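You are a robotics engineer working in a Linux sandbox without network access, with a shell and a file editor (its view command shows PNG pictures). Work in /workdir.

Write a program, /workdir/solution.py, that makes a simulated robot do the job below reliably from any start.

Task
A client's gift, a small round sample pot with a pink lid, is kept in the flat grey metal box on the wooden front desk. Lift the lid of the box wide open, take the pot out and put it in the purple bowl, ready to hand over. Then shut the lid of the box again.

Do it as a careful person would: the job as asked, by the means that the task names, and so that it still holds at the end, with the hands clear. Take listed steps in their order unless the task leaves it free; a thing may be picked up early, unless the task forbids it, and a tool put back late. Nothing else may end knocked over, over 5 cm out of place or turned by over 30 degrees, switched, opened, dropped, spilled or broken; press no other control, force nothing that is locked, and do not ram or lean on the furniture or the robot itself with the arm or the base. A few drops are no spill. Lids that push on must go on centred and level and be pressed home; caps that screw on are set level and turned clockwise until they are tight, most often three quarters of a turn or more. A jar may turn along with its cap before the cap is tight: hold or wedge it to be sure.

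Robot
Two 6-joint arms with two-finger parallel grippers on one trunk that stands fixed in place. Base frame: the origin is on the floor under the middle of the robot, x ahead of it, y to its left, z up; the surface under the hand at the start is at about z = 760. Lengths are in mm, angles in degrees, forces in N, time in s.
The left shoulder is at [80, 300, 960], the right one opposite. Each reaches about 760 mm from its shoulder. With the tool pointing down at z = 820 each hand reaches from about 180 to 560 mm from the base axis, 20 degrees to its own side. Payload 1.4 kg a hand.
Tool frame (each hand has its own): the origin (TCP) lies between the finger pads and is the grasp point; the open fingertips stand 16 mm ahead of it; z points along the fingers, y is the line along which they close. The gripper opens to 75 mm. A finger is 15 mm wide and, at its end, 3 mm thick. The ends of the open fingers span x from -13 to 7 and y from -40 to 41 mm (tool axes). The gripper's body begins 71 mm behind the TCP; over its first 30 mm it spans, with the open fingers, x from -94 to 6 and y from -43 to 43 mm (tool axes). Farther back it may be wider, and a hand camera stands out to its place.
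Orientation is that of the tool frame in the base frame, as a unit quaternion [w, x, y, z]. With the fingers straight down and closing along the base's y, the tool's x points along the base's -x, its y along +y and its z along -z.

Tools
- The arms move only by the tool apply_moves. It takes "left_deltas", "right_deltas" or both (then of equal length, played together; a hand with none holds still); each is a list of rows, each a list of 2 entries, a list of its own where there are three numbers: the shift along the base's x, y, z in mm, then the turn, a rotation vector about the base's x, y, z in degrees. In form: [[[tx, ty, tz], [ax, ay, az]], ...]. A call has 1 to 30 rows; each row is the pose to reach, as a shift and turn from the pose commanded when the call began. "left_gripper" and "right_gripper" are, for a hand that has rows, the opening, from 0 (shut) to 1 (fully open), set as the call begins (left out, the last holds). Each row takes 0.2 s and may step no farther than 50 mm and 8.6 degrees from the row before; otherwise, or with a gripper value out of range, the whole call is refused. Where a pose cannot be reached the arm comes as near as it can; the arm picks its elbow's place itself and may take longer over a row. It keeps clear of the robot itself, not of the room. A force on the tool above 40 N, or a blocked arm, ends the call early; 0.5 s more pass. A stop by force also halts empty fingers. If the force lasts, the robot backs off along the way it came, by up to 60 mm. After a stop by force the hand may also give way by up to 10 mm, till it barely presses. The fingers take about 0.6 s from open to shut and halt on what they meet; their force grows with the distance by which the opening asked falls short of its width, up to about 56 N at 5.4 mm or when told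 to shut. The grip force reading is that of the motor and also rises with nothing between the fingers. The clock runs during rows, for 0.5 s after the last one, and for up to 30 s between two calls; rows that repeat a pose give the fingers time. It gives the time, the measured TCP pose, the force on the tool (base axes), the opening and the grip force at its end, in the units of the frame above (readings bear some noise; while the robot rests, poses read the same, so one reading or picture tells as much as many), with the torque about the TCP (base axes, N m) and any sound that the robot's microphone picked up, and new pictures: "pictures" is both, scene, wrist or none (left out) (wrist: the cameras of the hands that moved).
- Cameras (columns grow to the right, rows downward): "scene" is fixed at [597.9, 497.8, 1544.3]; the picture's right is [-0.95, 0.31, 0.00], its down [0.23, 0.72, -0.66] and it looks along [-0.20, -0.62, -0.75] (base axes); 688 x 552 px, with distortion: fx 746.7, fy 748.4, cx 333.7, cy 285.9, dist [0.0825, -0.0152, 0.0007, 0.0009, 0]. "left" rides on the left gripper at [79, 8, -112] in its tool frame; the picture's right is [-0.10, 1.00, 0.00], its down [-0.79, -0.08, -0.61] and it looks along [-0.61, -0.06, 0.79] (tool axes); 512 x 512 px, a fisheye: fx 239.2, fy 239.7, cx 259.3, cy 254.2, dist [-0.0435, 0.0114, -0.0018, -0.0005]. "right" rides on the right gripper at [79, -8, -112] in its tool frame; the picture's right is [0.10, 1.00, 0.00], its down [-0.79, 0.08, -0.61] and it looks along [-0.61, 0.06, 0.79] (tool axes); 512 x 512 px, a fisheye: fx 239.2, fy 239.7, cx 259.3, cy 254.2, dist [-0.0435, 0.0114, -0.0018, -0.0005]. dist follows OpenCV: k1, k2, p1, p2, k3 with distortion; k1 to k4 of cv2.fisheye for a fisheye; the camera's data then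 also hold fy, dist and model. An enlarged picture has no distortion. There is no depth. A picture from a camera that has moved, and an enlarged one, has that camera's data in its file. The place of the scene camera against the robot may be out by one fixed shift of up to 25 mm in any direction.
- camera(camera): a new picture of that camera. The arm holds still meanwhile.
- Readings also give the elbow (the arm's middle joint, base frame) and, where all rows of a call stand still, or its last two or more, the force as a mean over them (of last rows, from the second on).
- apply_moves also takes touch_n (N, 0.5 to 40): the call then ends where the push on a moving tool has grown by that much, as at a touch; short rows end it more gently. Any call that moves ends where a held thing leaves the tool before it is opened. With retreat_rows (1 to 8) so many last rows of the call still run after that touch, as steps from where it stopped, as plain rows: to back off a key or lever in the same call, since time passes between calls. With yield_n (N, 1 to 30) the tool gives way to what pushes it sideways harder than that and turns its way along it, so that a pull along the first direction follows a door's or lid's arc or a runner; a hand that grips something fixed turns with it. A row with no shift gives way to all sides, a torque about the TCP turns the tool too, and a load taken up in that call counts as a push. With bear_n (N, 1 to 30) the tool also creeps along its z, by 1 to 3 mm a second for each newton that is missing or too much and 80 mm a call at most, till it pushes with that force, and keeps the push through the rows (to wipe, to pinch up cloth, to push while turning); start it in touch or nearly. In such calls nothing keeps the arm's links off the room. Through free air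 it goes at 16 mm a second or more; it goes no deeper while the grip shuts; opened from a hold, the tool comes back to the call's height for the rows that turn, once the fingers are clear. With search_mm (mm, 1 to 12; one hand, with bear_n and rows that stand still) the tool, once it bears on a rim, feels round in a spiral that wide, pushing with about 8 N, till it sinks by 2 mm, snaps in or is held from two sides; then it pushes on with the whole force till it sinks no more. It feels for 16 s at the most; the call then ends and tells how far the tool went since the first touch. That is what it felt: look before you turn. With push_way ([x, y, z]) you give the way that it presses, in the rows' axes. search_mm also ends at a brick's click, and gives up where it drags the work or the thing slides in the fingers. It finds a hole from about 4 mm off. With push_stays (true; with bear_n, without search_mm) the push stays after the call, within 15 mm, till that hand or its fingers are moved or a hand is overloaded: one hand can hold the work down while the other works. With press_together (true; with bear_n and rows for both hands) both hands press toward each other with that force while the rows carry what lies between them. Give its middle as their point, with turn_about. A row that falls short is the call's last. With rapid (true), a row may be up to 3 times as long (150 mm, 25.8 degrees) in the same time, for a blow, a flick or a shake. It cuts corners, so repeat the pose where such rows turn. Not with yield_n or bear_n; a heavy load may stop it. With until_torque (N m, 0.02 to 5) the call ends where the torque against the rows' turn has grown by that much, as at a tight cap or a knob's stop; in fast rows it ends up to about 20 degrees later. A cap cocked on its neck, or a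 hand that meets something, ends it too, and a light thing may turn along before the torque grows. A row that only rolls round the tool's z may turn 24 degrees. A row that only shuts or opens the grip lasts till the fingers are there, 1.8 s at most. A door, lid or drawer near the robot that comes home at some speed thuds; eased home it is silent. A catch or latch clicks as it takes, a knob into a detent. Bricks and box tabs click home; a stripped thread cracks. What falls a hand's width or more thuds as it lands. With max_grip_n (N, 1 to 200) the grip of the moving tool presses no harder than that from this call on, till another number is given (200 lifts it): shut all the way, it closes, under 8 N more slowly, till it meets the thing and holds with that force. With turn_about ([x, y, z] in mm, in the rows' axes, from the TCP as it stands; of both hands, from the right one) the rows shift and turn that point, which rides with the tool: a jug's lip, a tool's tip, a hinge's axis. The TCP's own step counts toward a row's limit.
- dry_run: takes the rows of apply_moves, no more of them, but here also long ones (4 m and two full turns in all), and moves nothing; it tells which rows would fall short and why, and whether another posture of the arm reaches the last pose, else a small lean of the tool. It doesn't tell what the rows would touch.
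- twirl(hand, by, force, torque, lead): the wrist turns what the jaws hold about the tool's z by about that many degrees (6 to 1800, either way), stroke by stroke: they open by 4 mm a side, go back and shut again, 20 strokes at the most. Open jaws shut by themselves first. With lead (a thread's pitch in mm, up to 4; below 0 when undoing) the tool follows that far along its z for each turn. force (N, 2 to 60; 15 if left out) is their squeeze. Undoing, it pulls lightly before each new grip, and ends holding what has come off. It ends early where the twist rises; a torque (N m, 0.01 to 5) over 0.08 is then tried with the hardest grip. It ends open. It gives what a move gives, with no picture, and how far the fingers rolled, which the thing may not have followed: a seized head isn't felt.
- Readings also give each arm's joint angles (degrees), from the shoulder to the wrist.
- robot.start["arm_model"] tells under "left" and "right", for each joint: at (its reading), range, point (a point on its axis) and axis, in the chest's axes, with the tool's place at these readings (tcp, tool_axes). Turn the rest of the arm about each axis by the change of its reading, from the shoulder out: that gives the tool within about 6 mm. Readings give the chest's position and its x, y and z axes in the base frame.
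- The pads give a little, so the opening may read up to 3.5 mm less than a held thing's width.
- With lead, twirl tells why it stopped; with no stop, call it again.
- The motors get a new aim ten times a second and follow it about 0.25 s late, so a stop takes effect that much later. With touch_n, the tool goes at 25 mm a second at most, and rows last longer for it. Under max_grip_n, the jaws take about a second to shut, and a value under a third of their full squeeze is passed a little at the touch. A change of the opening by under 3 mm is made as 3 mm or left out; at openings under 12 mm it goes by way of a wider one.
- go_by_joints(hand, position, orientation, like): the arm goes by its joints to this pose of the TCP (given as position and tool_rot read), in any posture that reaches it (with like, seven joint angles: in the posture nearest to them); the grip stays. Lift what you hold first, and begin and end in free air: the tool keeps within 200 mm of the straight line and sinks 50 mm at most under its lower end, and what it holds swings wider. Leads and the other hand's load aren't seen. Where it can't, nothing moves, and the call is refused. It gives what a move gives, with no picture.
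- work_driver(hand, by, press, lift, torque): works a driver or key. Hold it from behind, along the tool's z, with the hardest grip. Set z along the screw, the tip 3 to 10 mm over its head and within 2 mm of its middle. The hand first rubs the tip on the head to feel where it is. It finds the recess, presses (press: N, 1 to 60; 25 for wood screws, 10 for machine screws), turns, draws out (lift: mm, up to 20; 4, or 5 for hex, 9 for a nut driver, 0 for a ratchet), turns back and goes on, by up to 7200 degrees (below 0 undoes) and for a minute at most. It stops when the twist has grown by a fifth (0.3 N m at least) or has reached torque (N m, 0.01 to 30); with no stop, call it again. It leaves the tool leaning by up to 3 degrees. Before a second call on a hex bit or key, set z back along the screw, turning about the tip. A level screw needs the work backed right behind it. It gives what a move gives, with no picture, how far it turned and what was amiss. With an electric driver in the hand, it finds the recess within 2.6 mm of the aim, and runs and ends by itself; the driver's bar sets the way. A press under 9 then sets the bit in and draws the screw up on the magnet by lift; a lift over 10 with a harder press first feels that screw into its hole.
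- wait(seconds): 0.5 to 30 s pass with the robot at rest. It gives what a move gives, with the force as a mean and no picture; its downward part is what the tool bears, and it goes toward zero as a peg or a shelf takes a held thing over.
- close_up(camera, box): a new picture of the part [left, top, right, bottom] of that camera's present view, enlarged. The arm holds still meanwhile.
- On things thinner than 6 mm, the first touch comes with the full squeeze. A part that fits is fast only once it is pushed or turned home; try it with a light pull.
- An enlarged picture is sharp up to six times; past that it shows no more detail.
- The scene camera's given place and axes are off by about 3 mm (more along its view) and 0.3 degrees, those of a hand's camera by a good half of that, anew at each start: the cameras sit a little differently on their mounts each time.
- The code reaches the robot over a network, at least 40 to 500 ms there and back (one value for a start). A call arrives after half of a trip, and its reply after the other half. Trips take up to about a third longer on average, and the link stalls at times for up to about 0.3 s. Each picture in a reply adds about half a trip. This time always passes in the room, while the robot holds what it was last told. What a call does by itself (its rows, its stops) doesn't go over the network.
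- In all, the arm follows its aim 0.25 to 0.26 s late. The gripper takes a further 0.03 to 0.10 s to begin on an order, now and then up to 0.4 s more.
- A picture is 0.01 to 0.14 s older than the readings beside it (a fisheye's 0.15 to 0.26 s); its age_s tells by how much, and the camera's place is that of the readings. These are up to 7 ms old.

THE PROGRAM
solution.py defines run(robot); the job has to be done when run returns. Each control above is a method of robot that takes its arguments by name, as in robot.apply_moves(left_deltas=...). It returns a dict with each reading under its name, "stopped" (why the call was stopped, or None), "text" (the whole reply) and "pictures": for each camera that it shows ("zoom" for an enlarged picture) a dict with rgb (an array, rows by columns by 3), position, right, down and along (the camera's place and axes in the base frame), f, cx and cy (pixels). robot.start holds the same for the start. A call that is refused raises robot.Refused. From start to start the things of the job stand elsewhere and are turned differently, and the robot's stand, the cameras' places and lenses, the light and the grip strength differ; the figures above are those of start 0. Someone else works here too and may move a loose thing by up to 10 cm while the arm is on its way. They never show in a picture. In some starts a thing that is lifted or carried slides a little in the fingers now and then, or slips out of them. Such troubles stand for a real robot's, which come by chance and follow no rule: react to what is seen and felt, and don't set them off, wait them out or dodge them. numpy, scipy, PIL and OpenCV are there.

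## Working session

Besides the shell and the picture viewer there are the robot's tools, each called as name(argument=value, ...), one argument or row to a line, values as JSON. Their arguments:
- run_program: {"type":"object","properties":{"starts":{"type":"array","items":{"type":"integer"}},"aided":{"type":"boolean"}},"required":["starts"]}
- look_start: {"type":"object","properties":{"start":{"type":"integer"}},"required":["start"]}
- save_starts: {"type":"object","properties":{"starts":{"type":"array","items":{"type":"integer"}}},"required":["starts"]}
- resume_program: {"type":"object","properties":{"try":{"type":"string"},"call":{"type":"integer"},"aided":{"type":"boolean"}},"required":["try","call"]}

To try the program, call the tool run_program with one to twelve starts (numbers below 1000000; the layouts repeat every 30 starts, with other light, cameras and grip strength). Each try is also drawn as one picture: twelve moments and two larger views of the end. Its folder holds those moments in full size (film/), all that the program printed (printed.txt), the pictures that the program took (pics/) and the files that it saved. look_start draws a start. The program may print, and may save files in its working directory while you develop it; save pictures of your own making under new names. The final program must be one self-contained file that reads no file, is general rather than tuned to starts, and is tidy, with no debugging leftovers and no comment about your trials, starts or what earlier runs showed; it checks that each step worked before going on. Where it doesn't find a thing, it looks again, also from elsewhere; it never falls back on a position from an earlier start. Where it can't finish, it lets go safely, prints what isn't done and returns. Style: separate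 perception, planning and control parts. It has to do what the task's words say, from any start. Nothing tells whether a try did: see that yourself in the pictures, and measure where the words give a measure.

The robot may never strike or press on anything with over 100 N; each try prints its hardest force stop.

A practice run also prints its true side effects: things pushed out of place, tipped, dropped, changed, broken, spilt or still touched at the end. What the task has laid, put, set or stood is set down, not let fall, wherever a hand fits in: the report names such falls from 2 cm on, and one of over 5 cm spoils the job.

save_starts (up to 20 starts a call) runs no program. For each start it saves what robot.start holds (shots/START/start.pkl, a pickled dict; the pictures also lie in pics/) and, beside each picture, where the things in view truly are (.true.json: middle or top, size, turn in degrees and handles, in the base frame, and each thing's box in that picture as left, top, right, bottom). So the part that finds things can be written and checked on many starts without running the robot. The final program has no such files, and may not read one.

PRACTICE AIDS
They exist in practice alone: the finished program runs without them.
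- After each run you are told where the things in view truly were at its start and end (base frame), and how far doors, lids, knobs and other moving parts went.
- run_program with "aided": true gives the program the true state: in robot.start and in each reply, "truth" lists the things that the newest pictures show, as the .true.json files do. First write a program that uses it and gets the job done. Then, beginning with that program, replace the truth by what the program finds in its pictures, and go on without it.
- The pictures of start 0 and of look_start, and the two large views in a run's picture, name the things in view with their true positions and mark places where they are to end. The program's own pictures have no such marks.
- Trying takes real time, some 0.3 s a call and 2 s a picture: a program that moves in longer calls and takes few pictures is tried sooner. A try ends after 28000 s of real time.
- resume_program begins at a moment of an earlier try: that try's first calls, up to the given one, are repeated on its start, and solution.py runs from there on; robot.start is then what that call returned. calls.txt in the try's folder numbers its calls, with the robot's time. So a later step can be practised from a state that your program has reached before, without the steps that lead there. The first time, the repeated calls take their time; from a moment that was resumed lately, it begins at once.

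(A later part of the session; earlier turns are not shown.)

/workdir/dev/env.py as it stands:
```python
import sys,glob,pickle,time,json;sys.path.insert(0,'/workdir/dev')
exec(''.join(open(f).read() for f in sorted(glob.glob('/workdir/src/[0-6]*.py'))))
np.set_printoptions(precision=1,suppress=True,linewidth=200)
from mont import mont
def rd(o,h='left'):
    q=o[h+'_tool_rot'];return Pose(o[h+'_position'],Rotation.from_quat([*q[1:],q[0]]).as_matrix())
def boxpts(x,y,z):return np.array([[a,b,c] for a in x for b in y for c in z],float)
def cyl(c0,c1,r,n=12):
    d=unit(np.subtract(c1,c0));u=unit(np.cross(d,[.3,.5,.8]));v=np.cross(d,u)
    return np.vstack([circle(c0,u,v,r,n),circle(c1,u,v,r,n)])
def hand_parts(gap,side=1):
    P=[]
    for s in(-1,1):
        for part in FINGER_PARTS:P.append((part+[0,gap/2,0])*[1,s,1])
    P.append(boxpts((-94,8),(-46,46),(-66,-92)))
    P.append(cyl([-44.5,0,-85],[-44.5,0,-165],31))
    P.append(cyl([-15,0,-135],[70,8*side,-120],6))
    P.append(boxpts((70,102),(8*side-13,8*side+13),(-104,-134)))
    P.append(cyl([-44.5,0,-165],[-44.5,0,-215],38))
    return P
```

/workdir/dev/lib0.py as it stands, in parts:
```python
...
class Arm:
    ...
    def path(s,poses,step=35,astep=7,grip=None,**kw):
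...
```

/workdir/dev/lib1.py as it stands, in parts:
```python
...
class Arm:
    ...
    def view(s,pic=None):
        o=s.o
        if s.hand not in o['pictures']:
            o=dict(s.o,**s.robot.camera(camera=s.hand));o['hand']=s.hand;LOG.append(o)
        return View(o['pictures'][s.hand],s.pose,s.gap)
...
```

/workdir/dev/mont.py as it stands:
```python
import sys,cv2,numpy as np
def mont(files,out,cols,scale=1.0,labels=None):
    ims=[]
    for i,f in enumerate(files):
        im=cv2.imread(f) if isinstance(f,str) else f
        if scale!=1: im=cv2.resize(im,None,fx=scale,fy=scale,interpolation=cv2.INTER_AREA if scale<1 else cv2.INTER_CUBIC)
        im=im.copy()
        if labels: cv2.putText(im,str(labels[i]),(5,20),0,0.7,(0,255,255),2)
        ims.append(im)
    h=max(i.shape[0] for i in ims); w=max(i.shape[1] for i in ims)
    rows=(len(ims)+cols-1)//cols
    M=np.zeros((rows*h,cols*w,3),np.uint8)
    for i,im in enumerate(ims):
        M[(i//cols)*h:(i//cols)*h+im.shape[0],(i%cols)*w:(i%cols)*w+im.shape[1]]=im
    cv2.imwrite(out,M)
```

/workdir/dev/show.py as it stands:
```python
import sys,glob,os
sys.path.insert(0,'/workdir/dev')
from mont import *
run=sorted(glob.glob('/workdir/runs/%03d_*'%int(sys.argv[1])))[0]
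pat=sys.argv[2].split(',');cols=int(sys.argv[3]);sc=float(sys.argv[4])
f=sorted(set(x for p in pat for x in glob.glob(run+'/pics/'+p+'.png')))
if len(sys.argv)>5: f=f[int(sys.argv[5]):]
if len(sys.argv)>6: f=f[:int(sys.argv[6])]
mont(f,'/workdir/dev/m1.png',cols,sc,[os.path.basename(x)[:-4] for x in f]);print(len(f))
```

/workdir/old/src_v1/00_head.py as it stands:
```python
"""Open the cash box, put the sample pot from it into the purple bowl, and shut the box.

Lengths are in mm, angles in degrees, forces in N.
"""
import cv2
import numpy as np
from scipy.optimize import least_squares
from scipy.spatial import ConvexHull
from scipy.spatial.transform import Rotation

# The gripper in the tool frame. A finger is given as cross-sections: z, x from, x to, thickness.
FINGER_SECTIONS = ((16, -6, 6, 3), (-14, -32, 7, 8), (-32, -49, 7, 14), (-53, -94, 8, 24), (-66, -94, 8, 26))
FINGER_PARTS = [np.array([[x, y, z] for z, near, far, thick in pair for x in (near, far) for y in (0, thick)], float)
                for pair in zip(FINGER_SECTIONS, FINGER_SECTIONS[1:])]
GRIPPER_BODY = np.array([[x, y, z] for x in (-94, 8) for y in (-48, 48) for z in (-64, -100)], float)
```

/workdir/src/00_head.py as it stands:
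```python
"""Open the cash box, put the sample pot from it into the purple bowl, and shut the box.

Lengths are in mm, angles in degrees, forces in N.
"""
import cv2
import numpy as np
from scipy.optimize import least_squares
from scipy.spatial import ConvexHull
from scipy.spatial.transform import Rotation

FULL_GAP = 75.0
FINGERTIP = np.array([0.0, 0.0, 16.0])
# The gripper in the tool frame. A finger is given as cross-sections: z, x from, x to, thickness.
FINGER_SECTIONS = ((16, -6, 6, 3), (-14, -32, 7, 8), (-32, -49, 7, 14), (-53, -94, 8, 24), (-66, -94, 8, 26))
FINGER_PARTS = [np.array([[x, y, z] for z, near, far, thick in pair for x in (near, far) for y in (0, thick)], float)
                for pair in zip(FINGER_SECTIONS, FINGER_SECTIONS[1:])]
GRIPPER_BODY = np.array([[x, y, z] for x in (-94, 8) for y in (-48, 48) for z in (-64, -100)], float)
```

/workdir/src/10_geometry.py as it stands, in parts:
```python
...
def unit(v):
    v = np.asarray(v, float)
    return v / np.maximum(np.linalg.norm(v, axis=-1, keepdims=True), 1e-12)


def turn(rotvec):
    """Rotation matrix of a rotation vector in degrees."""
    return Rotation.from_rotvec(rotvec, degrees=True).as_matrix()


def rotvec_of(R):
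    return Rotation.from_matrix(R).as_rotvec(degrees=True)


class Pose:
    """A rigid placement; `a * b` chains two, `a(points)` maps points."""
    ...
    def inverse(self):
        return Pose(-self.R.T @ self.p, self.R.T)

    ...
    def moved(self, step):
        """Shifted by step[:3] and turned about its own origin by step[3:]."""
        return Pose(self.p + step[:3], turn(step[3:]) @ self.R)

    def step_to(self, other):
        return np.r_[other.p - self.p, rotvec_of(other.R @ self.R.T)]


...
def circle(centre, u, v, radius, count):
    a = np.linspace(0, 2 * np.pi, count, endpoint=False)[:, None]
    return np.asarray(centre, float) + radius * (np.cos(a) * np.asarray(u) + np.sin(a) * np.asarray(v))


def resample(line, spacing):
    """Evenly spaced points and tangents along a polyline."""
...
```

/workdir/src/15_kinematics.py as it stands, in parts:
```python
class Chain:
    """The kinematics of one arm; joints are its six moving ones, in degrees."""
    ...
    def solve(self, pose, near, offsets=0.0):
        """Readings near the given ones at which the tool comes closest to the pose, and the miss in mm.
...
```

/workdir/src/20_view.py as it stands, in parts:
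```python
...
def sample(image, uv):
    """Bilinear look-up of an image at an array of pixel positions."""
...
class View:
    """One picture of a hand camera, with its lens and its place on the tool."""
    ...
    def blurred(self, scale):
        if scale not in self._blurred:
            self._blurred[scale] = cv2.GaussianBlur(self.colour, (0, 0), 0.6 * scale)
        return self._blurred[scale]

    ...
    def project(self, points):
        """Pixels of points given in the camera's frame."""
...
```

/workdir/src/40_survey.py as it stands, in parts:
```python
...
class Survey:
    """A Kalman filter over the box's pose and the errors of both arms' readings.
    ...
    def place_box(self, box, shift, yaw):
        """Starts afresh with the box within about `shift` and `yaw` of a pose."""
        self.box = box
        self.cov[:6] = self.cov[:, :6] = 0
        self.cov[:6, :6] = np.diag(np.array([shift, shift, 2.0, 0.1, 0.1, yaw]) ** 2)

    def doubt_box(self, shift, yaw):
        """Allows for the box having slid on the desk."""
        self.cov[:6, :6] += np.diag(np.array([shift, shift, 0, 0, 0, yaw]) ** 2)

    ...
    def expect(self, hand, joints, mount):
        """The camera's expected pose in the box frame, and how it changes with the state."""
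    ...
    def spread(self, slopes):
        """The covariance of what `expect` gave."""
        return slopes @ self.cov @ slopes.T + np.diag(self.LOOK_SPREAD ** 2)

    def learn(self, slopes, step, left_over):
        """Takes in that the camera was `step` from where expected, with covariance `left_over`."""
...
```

run_program(
  starts=[0],
  aided=true,
)

```text
start 0: the program ran to its end; ended at 115 s after 108 calls; force stops 0; side effects: none; picture: runs/018_start0/film.png
truly, at the start (base frame, mm): cash box lid middle [578.0, 121.0, 836.0], turned to -0.0 degrees (shut 0.0, open 105.0); mask bowl middle [464.0, -100.0, 788.0], turned -77.0 degrees; gift card middle [470.0, -310.0, 760.0], turned -100.0 degrees; body tape measure middle [466.0, 350.0, 768.0], turned -180.0 degrees; tube of hand cream middle [570.0, 350.0, 825.0], turned -100.0 degrees; cash box middle [580.0, 121.0, 786.0], turned -90.0 degrees; receipt printer feed button middle [699.0, -325.0, 891.0], slid to -0.0 (shut 0.0, open 2.0); dust cloth middle [512.0, 548.0, 763.0], its own corners [[422.0, 660.0, 763.0], [399.0, 464.0, 764.0], [596.0, 440.0, 764.0], [619.0, 636.0, 764.0]], 100% lying open; card reader middle [584.0, 88.0, 804.0], turned 180.0 degrees; front desk right top drawer middle [540.0, -450.0, 621.0], slid to 0.0 (shut 0.0, open 343.0); front desk left top drawer middle [540.0, 490.0, 621.0], slid to 0.0 (shut 0.0, open 343.0); receipt printer middle [770.0, -280.0, 824.0], turned -90.0 degrees; aroma diffuser power switch middle [675.0, -546.0, 786.0], turned to -7.0 degrees (shut -7.0, open 7.0); receipt printer paper lid middle [795.0, -280.0, 879.0], turned to -0.0 degrees (shut 0.0, open 95.0); aroma diffuser lid middle [753.0, -520.0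, 879.0], turned to -0.0 degrees (shut 0.0, open 100.0); aroma diffuser middle [746.0, -520.0, 815.0], turned -90.0 degrees
truly, at the end (base frame, mm): cash box lid middle [711.0, 123.0, 894.0], turned to 105.0 degrees (shut 0.0, open 105.0); sample pot of cream middle [561.0, 148.0, 803.0], turned -175.0 degrees; mask bowl middle [464.0, -100.0, 788.0], turned -77.0 degrees; card reader five key middle [584.0, 134.0, 802.0], slid to -0.0 (shut 0.0, open 2.0); card reader enter key middle [570.0, 167.0, 792.0], slid to -0.0 (shut 0.0, open 2.0); card reader cancel key middle [603.0, 166.0, 798.0], slid to -0.0 (shut 0.0, open 2.0); lid of the jar of sugar scrub middle [597.0, 210.0, 813.0], turned -173.0 degrees; cash box middle [581.0, 125.0, 786.0], turned -91.0 degrees; jar of sugar scrub middle [597.0, 210.0, 790.0], turned -173.0 degrees; card reader middle [583.0, 93.0, 799.0], turned 178.0 degrees; tube of hand cream middle [570.0, 350.0, 825.0], turned -100.0 degrees; body tape measure middle [466.0, 350.0, 768.0], turned -180.0 degrees; tissue box middle [820.0, 320.0, 796.0], turned -88.0 degrees; dust cloth middle [512.0, 548.0, 763.0], its own corners [[422.0, 660.0, 763.0], [399.0, 464.0, 764.0], [596.0, 440.0, 764.0], [619.0, 636.0, 764.0]], 100% lying open; jar of sugar scrub middle [797.0, 186.0, 1185.0], turned -78.0 degrees; jar of clay mask middle [797.0, 97.0, 1185.0], turned -103.0 degrees
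truly, parts that move: cash box lid turns from 0 (shut) to 105 (open) degrees: -0 at the start, -0 to 105 on the way, 105 at the end; receipt printer feed button slides from 0 (shut) to 2 (open) mm: -0 at the start, -0 to -0 on the way, -0 at the end; front desk right top drawer slides from 0 (shut) to 343 (open) mm: 0 at the start, 0 to 0 on the way, 0 at the end; front desk left top drawer slides from 0 (shut) to 343 (open) mm: 0 at the start, 0 to 0 on the way, 0 at the end; aroma diffuser power switch turns from -7 (shut) to 7 (open) degrees: -7 at the start, -7 to -7 on the way, -7 at the end; receipt printer paper lid turns from 0 (shut) to 95 (open) degrees: -0 at the start, -0 to -0 on the way, -0 at the end; aroma diffuser lid turns from 0 (shut) to 100 (open) degrees: -0 at the start, -0 to -0 on the way, -0 at the end; card reader enter key slides from 0 (shut) to 2 (open) mm: -0 at the start, -0 to -0 on the way, -0 at the end
128.1]
 [  64.4   56.3   54.6   53.    51.3]]
   locate 26 left tool step [-9.   3.3  1.   0.1  0.   0.8] maha 2.0 q 0.81 box [584.7 122.4 759.7] [ 0.   0.  -0.5]
   locate 32 left tool step [-0.4  0.2 -0.1 -0.   0.  -0.1] maha 0.3 q 0.81 box [586.8 121.7 759.1] [ 0.  -0.  -0.5]
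   tool in box [ 0.3  0.7  1.   0.1 -0.3  0.5] 9.6
   f 4 up 0.7 9.6
   f 6 up 1.0 9.6
   f 8 up 1.6 9.4
   f 10 up 2.1 9.4
   f 12 up 37.2 7.6
   49 pinched LID 21.1 [666.0, 121.0, 814.0] [507.0, 122.0, 882.0] gap 7.6 F [-5.7, 0.0, -2.9]
   55 prop in LID 21.2 [666.0, 121.0, 814.0] [507.0, 122.0, 883.0] gap 7.6 F [-5.0, -0.5, -2.9]
   57 gap 40 LID 20.9 [667.0, 121.0, 814.0] [507.0, 122.0, 882.0] gap 39.6 F [-1.4, -0.7, 0.0]
   60 prop up LID 22.6 [666.0, 122.0, 814.0] [509.0, 122.0, 887.0] gap 39.6 F [-1.4, -0.4, -0.9]
   61 off LID 22.7 [666.0, 122.0, 814.0] [509.0, 122.0, 887.0] gap 74.6 F [1.7, -1.3, -2.4]
[ -60.2 -104.6   64.6]
   64 propped LID 22.5 [666.0, 122.0, 814.0] [509.0, 122.0, 886.0] gap 74.6 F [2.2, -1.5, -0.7]
   66 before LID 22.5 [666.0, 122.0, 814.0] [509.0, 123.0, 886.0] gap 74.6 F [1.8, -0.6, -2.1]
   69 deep LID 22.5 [666.0, 122.0, 814.0] [509.0, 123.0, 886.0] gap 74.6 F [-2.5, 0.4, 1.1]
   70 gap 40 LID 22.5 [666.0, 122.0, 814.0] [509.0, 123.0, 886.0] gap 39.6 F [0.2, -1.2, -2.0]
   73 gripped LID 23.8 [666.0, 122.0, 814.0] [510.0, 123.0, 890.0] gap 27.6 F [0.0, -2.1, -0.5]
   74 32 LID 25.5 [667.0, 123.0, 814.0] [513.0, 124.0, 895.0] gap 27.4 F [-2.6, -0.3, -6.1]
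   75 38 LID 34.1 [667.0, 124.0, 814.0] [527.0, 126.0, 916.0] gap 25.8 F [-2.4, -0.4, -5.8]
   77 48 LID 46.8 [667.0, 124.0, 814.0] [553.0, 125.0, 945.0] gap 22.4 F [-1.8, 0.2, -6.4]
   78 56 LID 53.6 [667.0, 124.0, 814.0] [569.0, 125.0, 957.0] gap 20.4 F [-2.9, 2.2, -2.4]
   79 64 LID 62.4 [667.0, 124.0, 814.0] [592.0, 125.0, 971.0] gap 17.2 F [-3.9, 0.9, -2.3]
   80 72 LID 71.1 [667.0, 124.0, 814.0] [616.0, 124.0, 980.0] gap 13.6 F [-4.7, 1.0, -1.7]
   81 80 LID 79.5 [667.0, 124.0, 814.0] [641.0, 124.0, 986.0] gap 12.4 F [-6.4, 2.4, -1.1]
   82 88 LID 87.3 [667.0, 124.0, 814.0] [665.0, 124.0, 988.0] gap 12.0 F [-8.4, 3.1, -1.5]
   83 96 LID 94.8 [667.0, 124.0, 814.0] [687.0, 123.0, 986.0] gap 11.8 F [-6.0, 1.9, -0.9]
   84 103 LID 104.3 [667.0, 124.0, 814.0] [715.0, 123.0, 981.0] gap 11.2 F [-7.5, 2.8, -1.5]
   87 let go LID 105.0 [667.0, 124.0, 814.0] [717.0, 123.0, 980.0] gap 30.2 F [-5.7, 2.2, -1.7]
   90 back LID 105.0 [667.0, 124.0, 814.0] [717.0, 123.0, 980.0] gap 30.2 F [2.7, -0.3, -0.6]
```

```bash
cd /workdir && ls runs/018_start0/pics | grep png | tr '\n' ' '; python3 dev/show.py 18 '*left,*right,*zoom' 4 0.75 -12 12
```

```text
000_left.png 000_right.png 000_scene.png 003_left.png 007_left.png 012_right.png 017_right.png 031_left.png 038_left.png 058_left.png 076_left.png 082_left.png 086_left.png 091_left.png 092_left.png 094_left.png 095_left.png 096_left.png 097_left.png 099_left.png 100_left.png 103_left.png 107_left.png 111_left.png 114_left.png 115_zoom.png 120_right.png 123_right.png 127_right.png 128_zoom.png 12
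```

View /workdir/dev/m1.png

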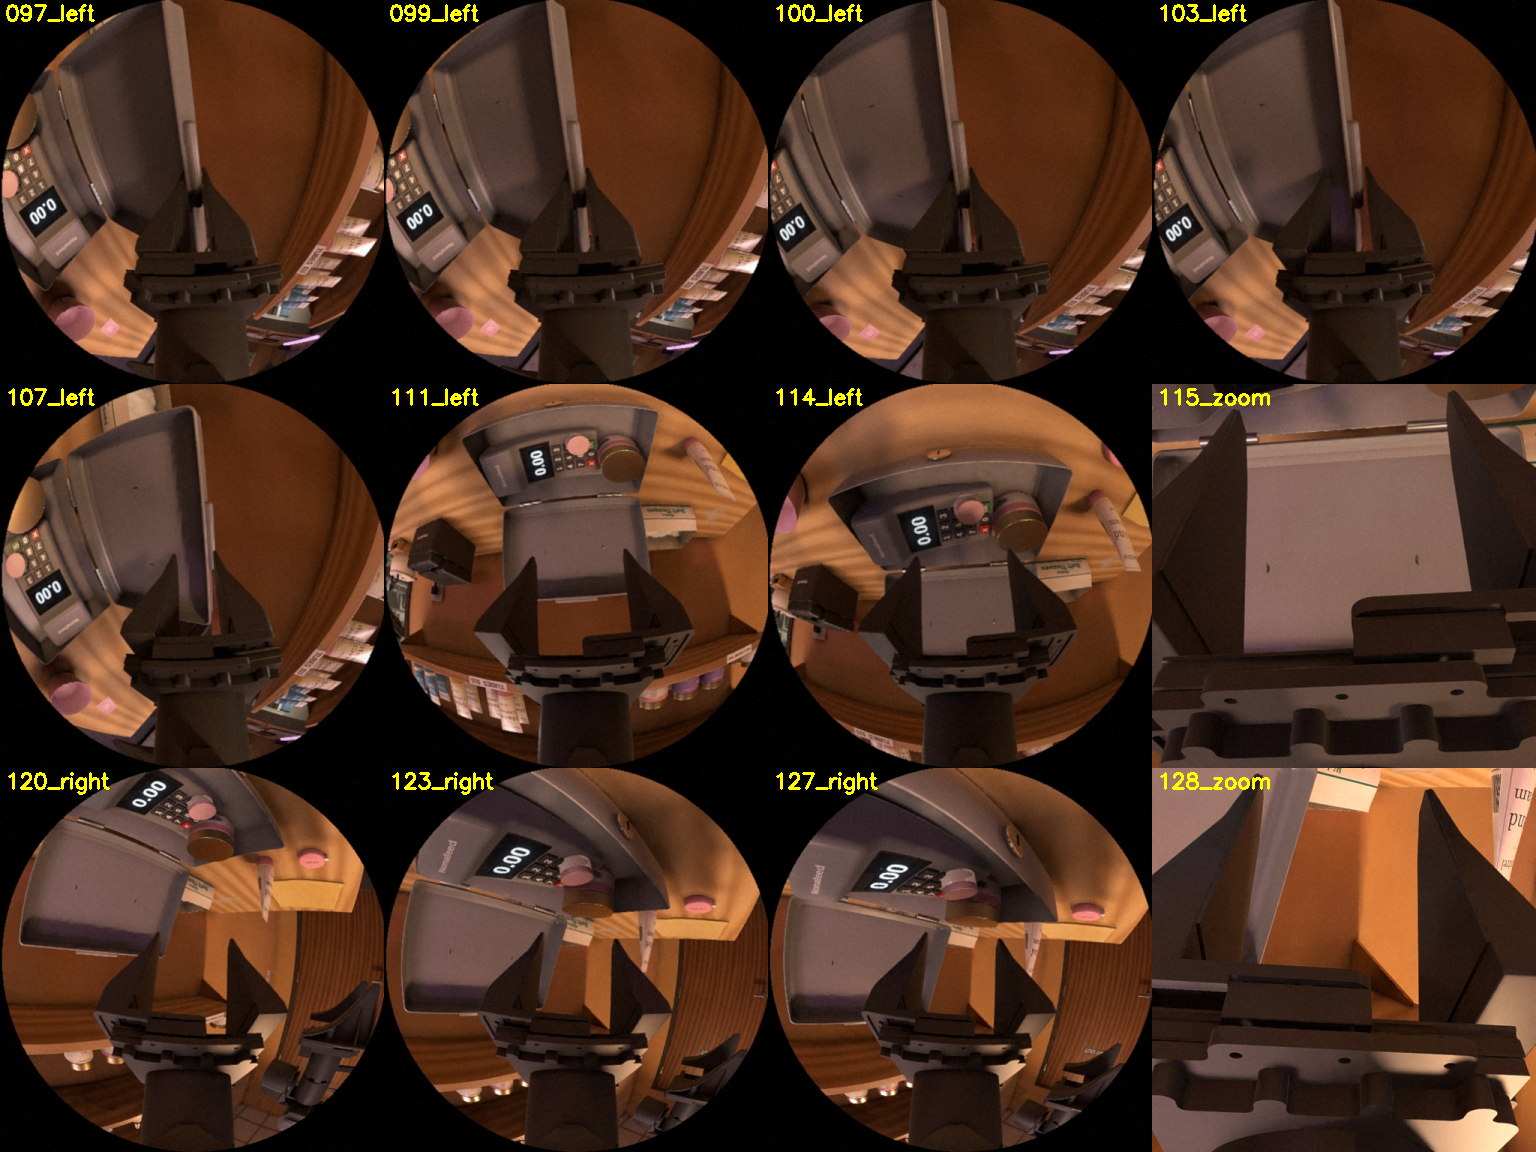

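```bash
cd /workdir && python3 - <<'E'
import sys,glob;sys.path.insert(0,'/workdir/dev')
from mont import *
d='/workdir/runs/018_start0/pics/'
g=lambda im:(255*(im/255.)**0.75).astype(np.uint8)
a=g(cv2.imread(d+'114_left.png')[60:300,60:420]);b=g(cv2.imread(d+'123_right.png')[0:240,60:420])
c=g(cv2.imread(d+'111_left.png')[10:310,70:430]);e=g(cv2.imread(d+'107_left.png')[20:320,0:360])
mont([a,b,c,e],'/workdir/dev/m1.png',2,2.1)
E
python3 - <<'E'
import pickle
L=pickle.load(open('/workdir/runs/018_start0/log.pkl','rb'))
for t in L[-2]['truth']:
    if 'pot' in t['name'] or 'reader' in t['name'] or 'bowl' in t['name'] or ('sugar' in t['name'] and t['centre'][2]<900):print(t)
p=L[-1]['pictures']['zoom'];print({k:v for k,v in p.items() if k!='rgb'},p['rgb'].shape)
p=L[-2]['pictures']['right'];print({k:v for k,v in p.items() if k!='rgb'})
E
```

```text
{'name': 'sample pot of cream', 'centre': [561.0, 148.0, 803.0], 'size': [31.0, 31.0, 19.0], 'yaw': -175.0, 'tilt': 16, 'foot_top_z': [788.0, 818.0]}
{'name': 'mask bowl', 'centre': [464.0, -100.0, 788.0], 'size': [104.0, 101.0, 56.0], 'yaw': -77.0, 'tilt': 0, 'foot_top_z': [760.0, 816.0]}
{'name': 'card reader five key', 'centre': [584.0, 134.0, 802.0], 'handles': [[584.0, 134.0, 804.0]], 'moves': 'slides', 'axis': [0.15, -0.22, -0.96], 'now': -0.0, 'shut_open': [0.0, 2.0]}
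{'name': 'card reader enter key', 'centre': [570.0, 167.0, 792.0], 'handles': [[570.0, 167.0, 794.0]], 'moves': 'slides', 'axis': [0.15, -0.22, -0.96], 'now': -0.0, 'shut_open': [0.0, 2.0]}
{'name': 'card reader cancel key', 'centre': [603.0, 166.0, 798.0], 'handles': [[602.0, 166.0, 799.0]], 'moves': 'slides', 'axis': [0.15, -0.22, -0.96], 'now': -0.0, 'shut_open': [0.0, 2.0]}
{'name': 'lid of the jar of sugar scrub', 'centre': [597.0, 210.0, 813.0], 'size': [67.0, 67.0, 16.0], 'yaw': -173.0, 'tilt': 1, 'foot_top_z': [804.0, 822.0]}
{'name': 'jar of sugar scrub', 'centre': [597.0, 210.0, 790.0], 'size': [66.0, 66.0, 51.0], 'yaw': -173.0, 'tilt': 1, 'foot_top_z': [764.0, 817.0]}
{'name': 'card reader', 'centre': [583.0, 93.0, 799.0], 'size': [80.0, 170.0, 53.0], 'yaw': 178.0, 'tilt': 10, 'foot_top_z': [764.0, 834.0]}
{'position': array([451.9,  54.3, 866.3]), 'right': array([-0.6985,  0.7153, -0.0226]), 'down': array([-0.0129,  0.0189,  0.9997]), 'along': array([ 0.7155,  0.6986, -0.004 ]), 'f': 543.6, 'cx': 253.5, 'cy': 90.2, 'age_s': 0.214} (512, 512, 3)
{'position': array([452. ,  54.3, 866.3]), 'right': array([-0.6985,  0.7153, -0.0226]), 'down': array([-0.0129,  0.0189,  0.9997]), 'along': array([ 0.7155,  0.6986, -0.0039]), 'f': 239.2, 'cx': 259.3, 'cy': 254.2, 'fy': 239.7, 'dist': array([-0.0435,  0.0114, -0.0018, -0.0005]), 'model': 'fisheye', 'age_s': 0.218}
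```

View /workdir/dev/m1.png

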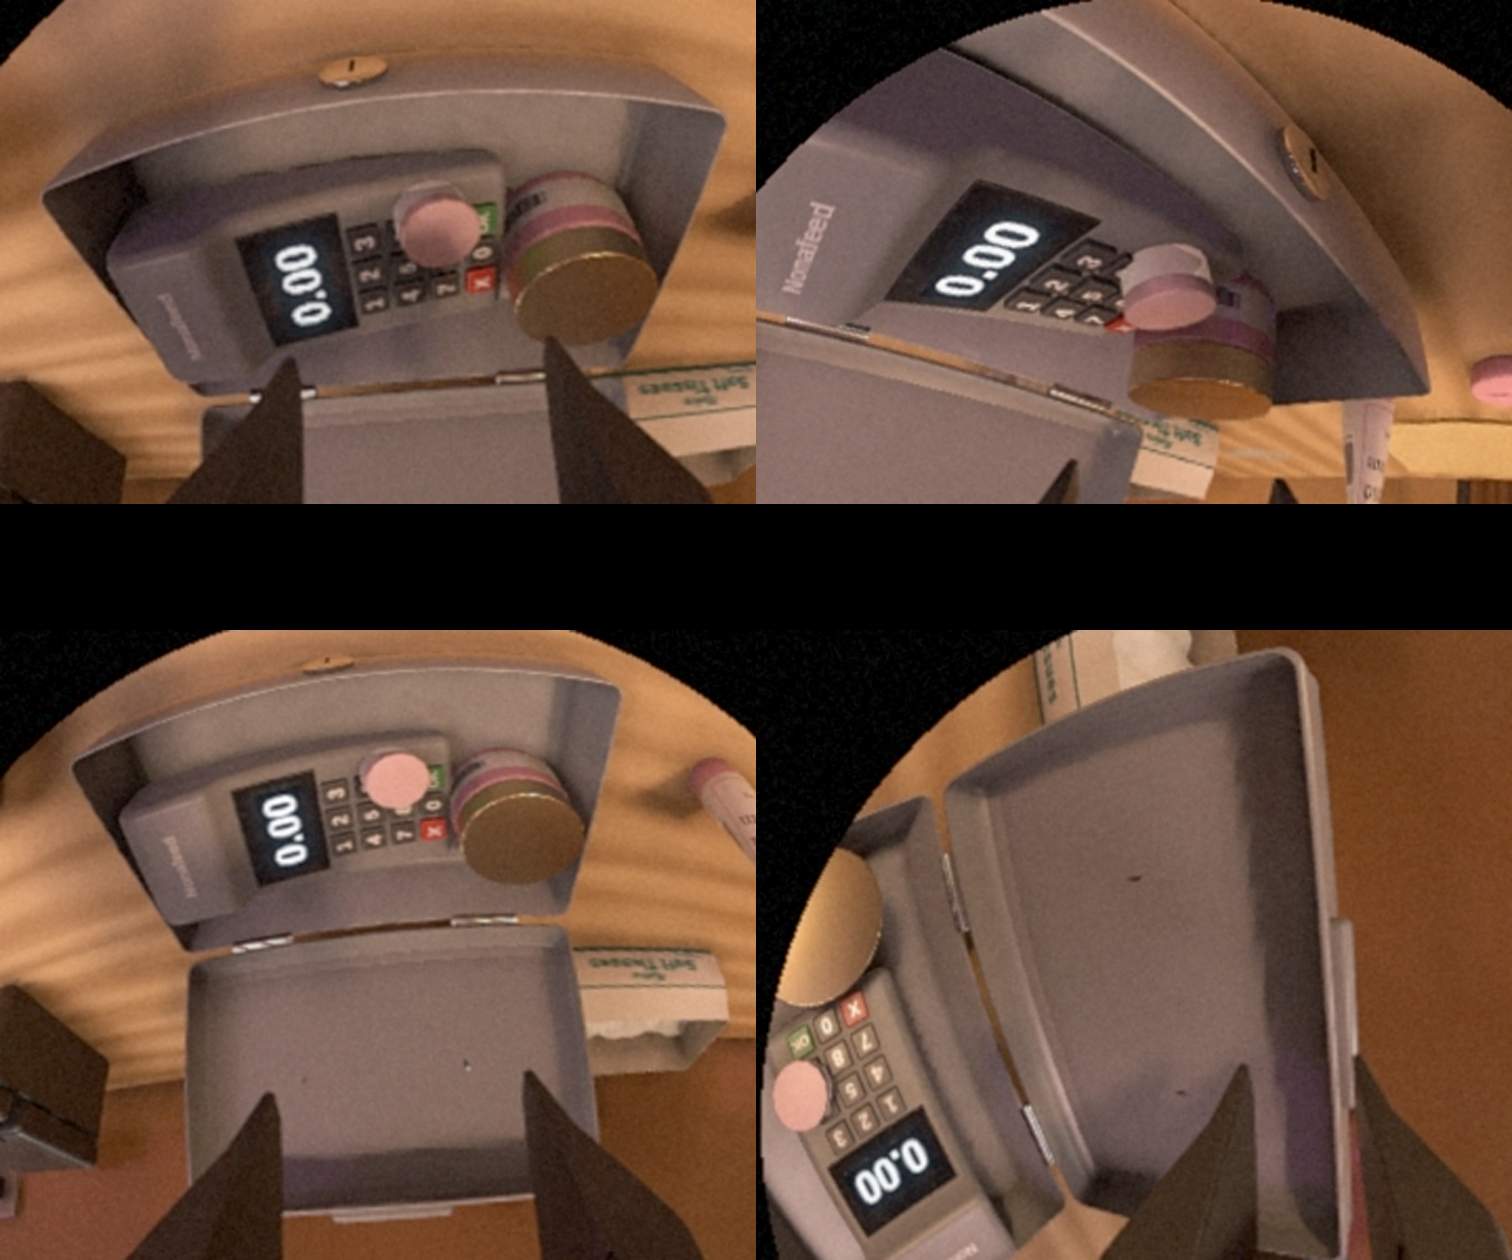

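```bash
cd /workdir && cat > src/25_edges.py <<'E'


# ----------------------------------------------------------------------------
# Perception: matching the edges of a known shape to a picture
# ----------------------------------------------------------------------------

STEP, DARK_LINE, LIGHT_LINE, GREY_INSIDE, PINK_INSIDE = range(5)      # how an edge shows


class Edges:
    """Points along the edges of a shape, with their tangents and kinds.

    An outline runs so that the inside lies to its right in the picture."""

    def __init__(self):
        self.points, self.tangents, self.kinds = np.zeros((0, 3)), np.zeros((0, 3)), np.zeros(0, int)

    def add(self, points, tangents, kind, keep=slice(None)):
        self.points = np.vstack([self.points, points[keep]])
        self.tangents = np.vstack([self.tangents, tangents[keep]])
        self.kinds = np.r_[self.kinds, np.full(len(points[keep]), kind)]

    def pixels(self, view, cameras):
        """Pixels and outward pixel normals of the edges for each of several camera poses."""
        p, R = np.array([c.p for c in cameras]), np.array([c.R for c in cameras])
        uv = view.project((self.points - p[:, None]) @ R)
        along = unit(view.project((self.points + self.tangents - p[:, None]) @ R) - uv)
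        return uv, np.stack([along[..., 1], -along[..., 0]], axis=-1)

    def response(self, view, uv, normals, scale):
        """How strongly the picture shows each edge at uv, from 0 to 1."""
        colour = view.colour if scale <= 1 else view.blurred(scale)
        change = sample(colour, uv + scale * normals) - sample(colour, uv - scale * normals)
        step = np.linalg.norm(change, axis=-1)
        light = np.ascontiguousarray(colour[..., 0])
        sides = [sample(light, uv + way * 1.7 * scale * normals) - sample(light, uv) for way in (-1, 1)]
        strength = np.maximum(0, np.choose(self.kinds, [
            step,
            2.5 * scale * np.minimum(*sides),
            -2.5 * scale * np.maximum(*sides),
            0.5 * step + 0.7 * np.maximum(change[..., 1] + change[..., 2], -0.5 * step),
            0.5 * step + 0.7 * np.maximum(change[..., 2] - change[..., 1], -0.5 * step)]))
        return strength / (strength + 0.2)

    def scores(self, view, cameras, scale):
        """The mean response for each camera pose; what is out of sight counts as middling."""
        uv, normals = self.pixels(view, cameras)
        return np.where(view.shows(uv), self.response(view, uv, normals, scale), 0.3).mean(axis=1)


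def outline(corners, eye, spacing):
    """Points and tangents along the outline of a convex solid as seen from `eye`."""
    along = unit(unit(corners - eye).mean(axis=0))
    across = unit(np.cross(along, [0.1, 1.0, 0.2]))
    seen = (corners - eye) @ np.array([across, np.cross(along, across), along]).T
    order = ConvexHull(seen[:, :2] / np.maximum(seen[:, 2:], 1.0)).vertices
    return resample(corners[np.r_[order, order[0]]], spacing)


def in_line_with(corners, eye, points, reach=0.98):
    """For which points the line of sight meets a convex solid, up to `reach` times their distance."""
    planes = ConvexHull(corners).equations
    start = planes[:, :3] @ eye + planes[:, 3] + 1.0
    rate = (points - eye) @ planes[:, :3].T
    crossing = -start / np.where(np.abs(rate) < 1e-9, 1e-9, rate)
    enter = np.where(rate < 0, crossing, 0).max(axis=1)
    return enter < np.where(rate >= 0, crossing, reach).min(axis=1, initial=reach)


def search_camera(view, shape, guess, spread, seed=0):
    """Random search round a guess of the camera's pose for the best match of a shape's edges.

    `shape(eye, coarseness)` gives its edges; `spread` is the covariance of the guess."""
    random = np.random.default_rng(seed)
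    edges, steps = shape(guess.p, 1.8), np.linalg.cholesky(spread)
    weights = np.linspace(1, 0.05, 20) / 10.5
    mean, root = np.zeros(6), np.eye(6)
    for scale, count in ((5, 900), (4, 400), (3, 300), (3, 200), (2, 200), (2, 200), (1.4, 200)):
        tries = mean + random.standard_normal((count, 6)) @ root.T
        tries[0] = mean
        scores = edges.scores(view, [guess.moved(steps @ t) for t in tries], scale)
        best = tries[np.argsort(0.002 * (tries ** 2).sum(axis=1) - scores)[:len(weights)]]
        mean = weights @ best
        root = np.linalg.cholesky(0.85 * np.cov(best.T) + 0.15 * root @ root.T + 1e-4 * np.eye(6))
    return guess.moved(steps @ mean)


Match = namedtuple("Match", "camera cov share")


def refine_camera(view, shape, camera, guess, spread):
    """Pulls the edges onto those of the picture; `share` tells how many of them are met."""
    stiffness = np.linalg.inv(spread)
    for reach in (5.0, 4.0, 3.0, 2.0, 2.0):
        edges = shape(camera.p, 1.0)
        uv, normals = edges.pixels(view, [camera] + [camera.moved(0.1 * e) for e in np.eye(6)])
        slopes = np.sum((uv[1:] - uv[0]) * normals[0], axis=-1).T / 0.1
        offsets = np.arange(-reach, reach + 0.01, 0.25)
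        probes = uv[0] + offsets[:, None, None] * normals[0]
        response = edges.response(view, probes, normals[0], 1)
        peak = np.argmax(response * np.exp(-0.3 * (offsets[:, None] / reach) ** 2), axis=0)
        strength, miss = response[peak, np.arange(len(peak))], offsets[peak]
        shown = view.shows(probes).all(axis=0)
        found = shown & (strength > 0.22) & (np.abs(miss) < reach)
        step = np.zeros(6)
        for _ in range(6):
            weights = 0.5 * found * strength / (1 + ((miss - slopes @ step) / (0.3 * reach)) ** 2)
            normal = slopes.T @ (weights[:, None] * slopes) + stiffness
            step = np.linalg.solve(normal, slopes.T @ (weights * miss) + stiffness @ camera.step_to(guess))
        camera = camera.moved(step)
    met = found & (np.abs(miss - slopes @ step) < 1.2)
    return Match(camera, np.linalg.inv(normal), met.sum() / max(shown.sum(), 0.3 * len(shown)))
E
cat > src/30_box.py <<'E'


# ----------------------------------------------------------------------------
# Perception: the box
# ----------------------------------------------------------------------------
# Box frame: origin on the desk under the middle, x from the lock toward the hinge, z up.

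BOX_DEPTH, BOX_WIDTH, BOX_CORNER = 83.0, 125.0, 7.0      # half sizes at the seam; corner radius
SEAM_Z = 53.5
HINGE = np.array([84.5, 0.0, 54.0])
WIDE_OPEN = 105.0
LOCK, LOCK_RADIUS = np.array([-86.5, 0.0, 33.0]), 10.5
HANDLE = np.array([[0, -54, 83.5], [0, -46, 88.5], [0, 46, 88.5], [0, 54, 83.5]], float)


def ring(height, inset):
    """A closed, rounded rectangle round the box, anticlockwise from above."""
    points = []
    for quarter, (sx, sy) in enumerate(((1, 1), (-1, 1), (-1, -1), (1, -1))):
        a = (quarter + np.linspace(0, 1, 4)) * np.pi / 2
        points.append(np.c_[sx * (BOX_DEPTH - inset - BOX_CORNER) + BOX_CORNER * np.cos(a),
                            sy * (BOX_WIDTH - inset - BOX_CORNER) + BOX_CORNER * np.sin(a),
                            np.full(4, height)])
    points = np.vstack(points)
    return np.vstack([points, points[:1]])


SEAM, RIM, SHOULDER = ring(SEAM_Z, 0.0), ring(SEAM_Z, 0.6), ring(76.4, 2.2)
BODY = np.vstack([ring(0.5, 5.6), SEAM])
LID = np.vstack([SEAM, ring(70.3, 1.8), SHOULDER, ring(80.0, 7.0), ring(82.0, 13.0)])


def lid_pose(angle):
    """Takes points of the shut lid to where they are when it is open by `angle`."""
    R = turn([0, angle, 0])
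    return Pose(HINGE - R @ HINGE, R)


def near_side(line, eye, spacing):
    """Points and tangents of a ring, and which of them lie on walls that face the eye."""
    points, tangents = resample(line, spacing)
    return points, tangents, np.sum(np.cross(tangents, [0, 0, 1]) * unit(eye - points), axis=1) > 0.2


def add_lock(edges, eye):
    if unit(eye - LOCK)[0] < -0.35:
        rim = circle(LOCK, [0, 1, 0], [0, 0, 1], LOCK_RADIUS, 24)
        points, tangents = resample(np.vstack([rim, rim[:1]]), 2.5)
        edges.add(points, tangents, STEP, points[:, 2] < LOCK[2] + 3)
        edges.add(*resample([LOCK - [0.5, 0, 3.5], LOCK - [0.5, 0, -3.5]], 1.5), DARK_LINE)


def shut_box(eye, coarseness):
    edges, spacing = Edges(), 5.0 * coarseness
    add_lock(edges, eye)
    edges.add(*outline(np.vstack([BODY, LID]), eye, spacing), GREY_INSIDE)
    for line, kind, step in ((SEAM, DARK_LINE, spacing / 2), (SHOULDER, STEP, spacing)):
        points, tangents, near = near_side(line, eye, step)
        edges.add(points, tangents, kind, near)
    if eye[2] > 100:
        edges.add(*resample(HANDLE, spacing), DARK_LINE)
    return edges


def open_box(angle, body=True):
    """The shape of the box with its lid open by `angle`, or of that lid alone."""
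    swing = lid_pose(angle)
    lid = swing(LID)

    def shape(eye, coarseness):
        edges, spacing = Edges(), 5.0 * coarseness
        if body:
            add_lock(edges, eye)
            points, tangents = outline(BODY, eye, spacing)
            edges.add(points, tangents, GREY_INSIDE, ~in_line_with(lid, eye, points, 9.0))
            points, tangents, near = near_side(RIM, eye, spacing / 2)
            edges.add(points, tangents, LIGHT_LINE, near & ~in_line_with(lid, eye, points))
        points, tangents = outline(lid, eye, spacing)
        edges.add(points, tangents, GREY_INSIDE, ~in_line_with(BODY, eye, points, 9.0))
        lid_eye = swing.inverse()(eye)
        for line, shows in ((SEAM, lid_eye[2] < SEAM_Z), (SHOULDER, lid_eye[2] > 85)):
            points, tangents, near = near_side(line, lid_eye, spacing)
            points = swing(points)
            edges.add(points, tangents @ swing.R.T, STEP, near & shows & ~in_line_with(BODY, eye, points))
        return edges

    return shape


def box_shape(angle):
    return open_box(angle) if angle > 0 else shut_box


def lid_angle(view, camera, low, high):
    """The angle in a range at which the lid's edges fit the picture best, and how well."""
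    angles = np.arange(low, high + 0.1, 1.0)
    scores = [open_box(angle, body=False)(camera.p, 1.0).scores(view, [camera], 2)[0] for angle in angles]
    return angles[np.argmax(scores)], max(scores)
E
sed -i 's/^import cv2/from collections import namedtuple\n\nimport cv2/' src/00_head.py
cat > dev/rp.py <<'E'
# replay a logged run through the survey
from env import *
def draw(view,edges,cam,sc=2):
    im=cv2.resize((255*(view.rgb[...,::-1]/255.)**.75).astype(np.uint8),None,fx=sc,fy=sc,interpolation=cv2.INTER_CUBIC)
    uv=view.project(cam.inverse()(edges.points));ok=view.shows(uv)
    for u,k,o in zip(uv,edges.kinds,ok):
        if o: cv2.circle(im,tuple(int(v) for v in (u+.5)*sc),1,[(255,255,0),(0,0,255),(255,0,255),(0,255,0),(0,255,255)][k],-1)
    return im
def T(o,name):
    for x in o.get('truth',[]):
        if x['name']==name:return x
def load(run):
    f=glob.glob(f'/workdir/runs/{run}*/log.pkl')[0];s=int(f.split('start')[1].split('/')[0])
    L=pickle.load(open(f,'rb'));st=pickle.load(open(f'/workdir/shots/{s%30}/start.pkl','rb'))
    return L,st
def looks(L,chains):
    for o in L:
        if o['call'][1]!='camera':continue
        h=o['call'][2]['camera']
        if h=='scene':continue
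        c=chains[h];q,_=c.solve(rd(o,h),np.array(o[h+'_joint angles'])[c.used])
        yield o,h,q,View(o['pictures'][h],rd(o,h),o[h+'_finger_gap'])
if __name__=='__main__':
    L,st=load(sys.argv[1]);S=Survey({h:Chain(st,h) for h in('left','right')});ims=[];lab=[]
    S.place_box(Pose(np.array(T(L[0],'cash box lid')['pivot'])-HINGE),5,1)
    for o,h,q,v in looks(L,S.chains):
        t=T(o,'cash box lid');ang=t['now'] if t['now']>1 else 0
        if ang:S.doubt_box(1.5,.5)
        g,H=S.expect(h,q,v.mount);C=S.spread(H);sh=box_shape(ang);t0=time.time()
        m=refine_camera(v,sh,search_camera(v,sh,g,C),g,C);step=g.step_to(m.camera);t1=time.time()-t0
        print(o['call'][0],h,ang,'step',(g*v.mount.inverse()).step_to(m.camera*v.mount.inverse()),'maha %.1f q %.2f t %.2f'%(np.sqrt(step@np.linalg.solve(C,step)),m.share,t1),S.box.p,rotvec_of(S.box.R)[2].round(1),lid_angle(v,m.camera,1,110))
        S.learn(H,step,m.cov)
        if ang:ims.append(draw(v,sh(m.camera.p,1),m.camera)[:720,:900]);lab.append(o['call'][0])
    print(S.errors[6:].reshape(-1,6))
    mont([ims[i] for i in(1,2,5,7,8,10)],'/workdir/dev/m1.png',3,0.6,[lab[i] for i in(1,2,5,7,8,10)])
E
python3 dev/rp.py 018
```

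```text
3 left 0 step [ 2.9 -4.7  9.2 -1.5 -2.  -1. ] maha 1.1 q 0.72 t 0.19 [581.5 121.  760. ] 0.0 (np.float64(1.0), np.float32(0.6791211))
6 left 0 step [-6.1 -0.1 -0.1  0.4 -0.6 -0.1] maha 1.8 q 0.79 t 0.17 [581.7 121.4 759.8] 0.1 (np.float64(1.0), np.float32(0.64508075))
10 right 0 step [ 0.9 -4.  -0.6 -0.5 -4.   3.5] maha 1.9 q 0.84 t 0.16 [583.8 121.5 759.7] -0.3 (np.float64(1.0), np.float32(0.4232283))
15 right 0 step [-1.1  0.3 -0.8  0.1  0.2 -0.2] maha 0.8 q 0.83 t 0.16 [584.5 122.3 759.7] -0.5 (np.float64(1.0), np.float32(0.42165348))
26 left 0 step [-9.   3.3  1.   0.1  0.   0.8] maha 2.0 q 0.81 t 0.17 [584.7 122.4 759.7] -0.5 (np.float64(5.0), np.float32(0.49415135))
32 left 0 step [-0.4  0.2 -0.1 -0.   0.  -0.1] maha 0.3 q 0.81 t 0.17 [586.8 121.7 759.1] -0.5 (np.float64(6.0), np.float32(0.55479527))
49 left 21.1 step [ 5.1 -0.5 -2.7  0.1  0.1 -0.2] maha 2.0 q 0.76 t 0.17 [586.9 121.6 759.1] -0.5 (np.float64(22.0), np.float32(0.47454143))
64 left 22.5 step [ 1.5  1.  -1.2 -0.1 -0.3  0.1] maha 1.5 q 0.75 t 0.18 [584.9 122.  759. ] -0.4 (np.float64(23.0), np.float32(0.6821101))
69 left 22.5 step [-2.4 -2.6 -0.1 -0.  -0.2 -0.3] maha 1.4 q 0.70 t 0.17 [584.1 121.5 759.1] -0.5 (np.float64(23.0), np.float32(0.5920228))
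73 left 23.8 step [-0.1 -0.3 -0.6  0.1  0.2  0.2] maha 0.6 q 0.69 t 0.17 [585.1 122.7 759.1] -0.3 (np.float64(24.0), np.float32(0.41793063))
87 left 105.0 step [  0.6 -11.5  -9.4  -0.1   0.9  -0.8] maha 3.1 q 0.68 t 0.20 [585.1 122.9 759.1] -0.4 (np.float64(106.0), np.float32(0.47942188))
90 left 105.0 step [1.6 4.6 2.9 0.2 0.9 1.3] maha 3.1 q 0.71 t 0.20 [583.5 124.7 758.5] 0.6 (np.float64(105.0), np.float32(0.48583204))
93 left 105.0 step [-1.2  2.2  5.4 -1.1  0.4 -0.1] maha 1.9 q 0.89 t 0.22 [582.7 123.5 758.3] -0.1 (np.float64(107.0), np.float32(0.58520544))
96 left 105.0 step [-3.6 -0.6  0.4 -0.3 -0.4  0.1] maha 1.3 q 0.85 t 0.23 [582.8 122.8 758. ] -0.0 (np.float64(110.0), np.float32(0.39474055))
101 right 105.0 step [ 1.1  4.2 -5.9 -0.9 -0.1  1. ] maha 1.6 q 0.82 t 0.20 [584.4 122.9 757.9] -0.1 (np.float64(105.0), np.float32(0.57079095))
104 right 105.0 step [-1.6  0.6  0.4 -0.5  0.4  0.1] maha 1.1 q 0.75 t 0.22 [583.4 120.3 757.8] -0.4 (np.float64(106.0), np.float32(0.5330586))
107 right 105.0 step [-0.5  1.3  1.3 -0.5  0.2 -0.3] maha 1.4 q 0.76 t 0.21 [583.7 119.8 757.7] -0.4 (np.float64(105.0), np.float32(0.5053796))
[[ 0.8 -0.3  0.7 -2.2  0.3 -0.2]
 [-2.2 -0.9  2.9 -0.7  0.1  0.1]
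 [ 0.   0.2  0.  -0.2  0.2 -5. ]
 [-0.3  1.9  0.3 -0.9  0.2  0.1]]
```

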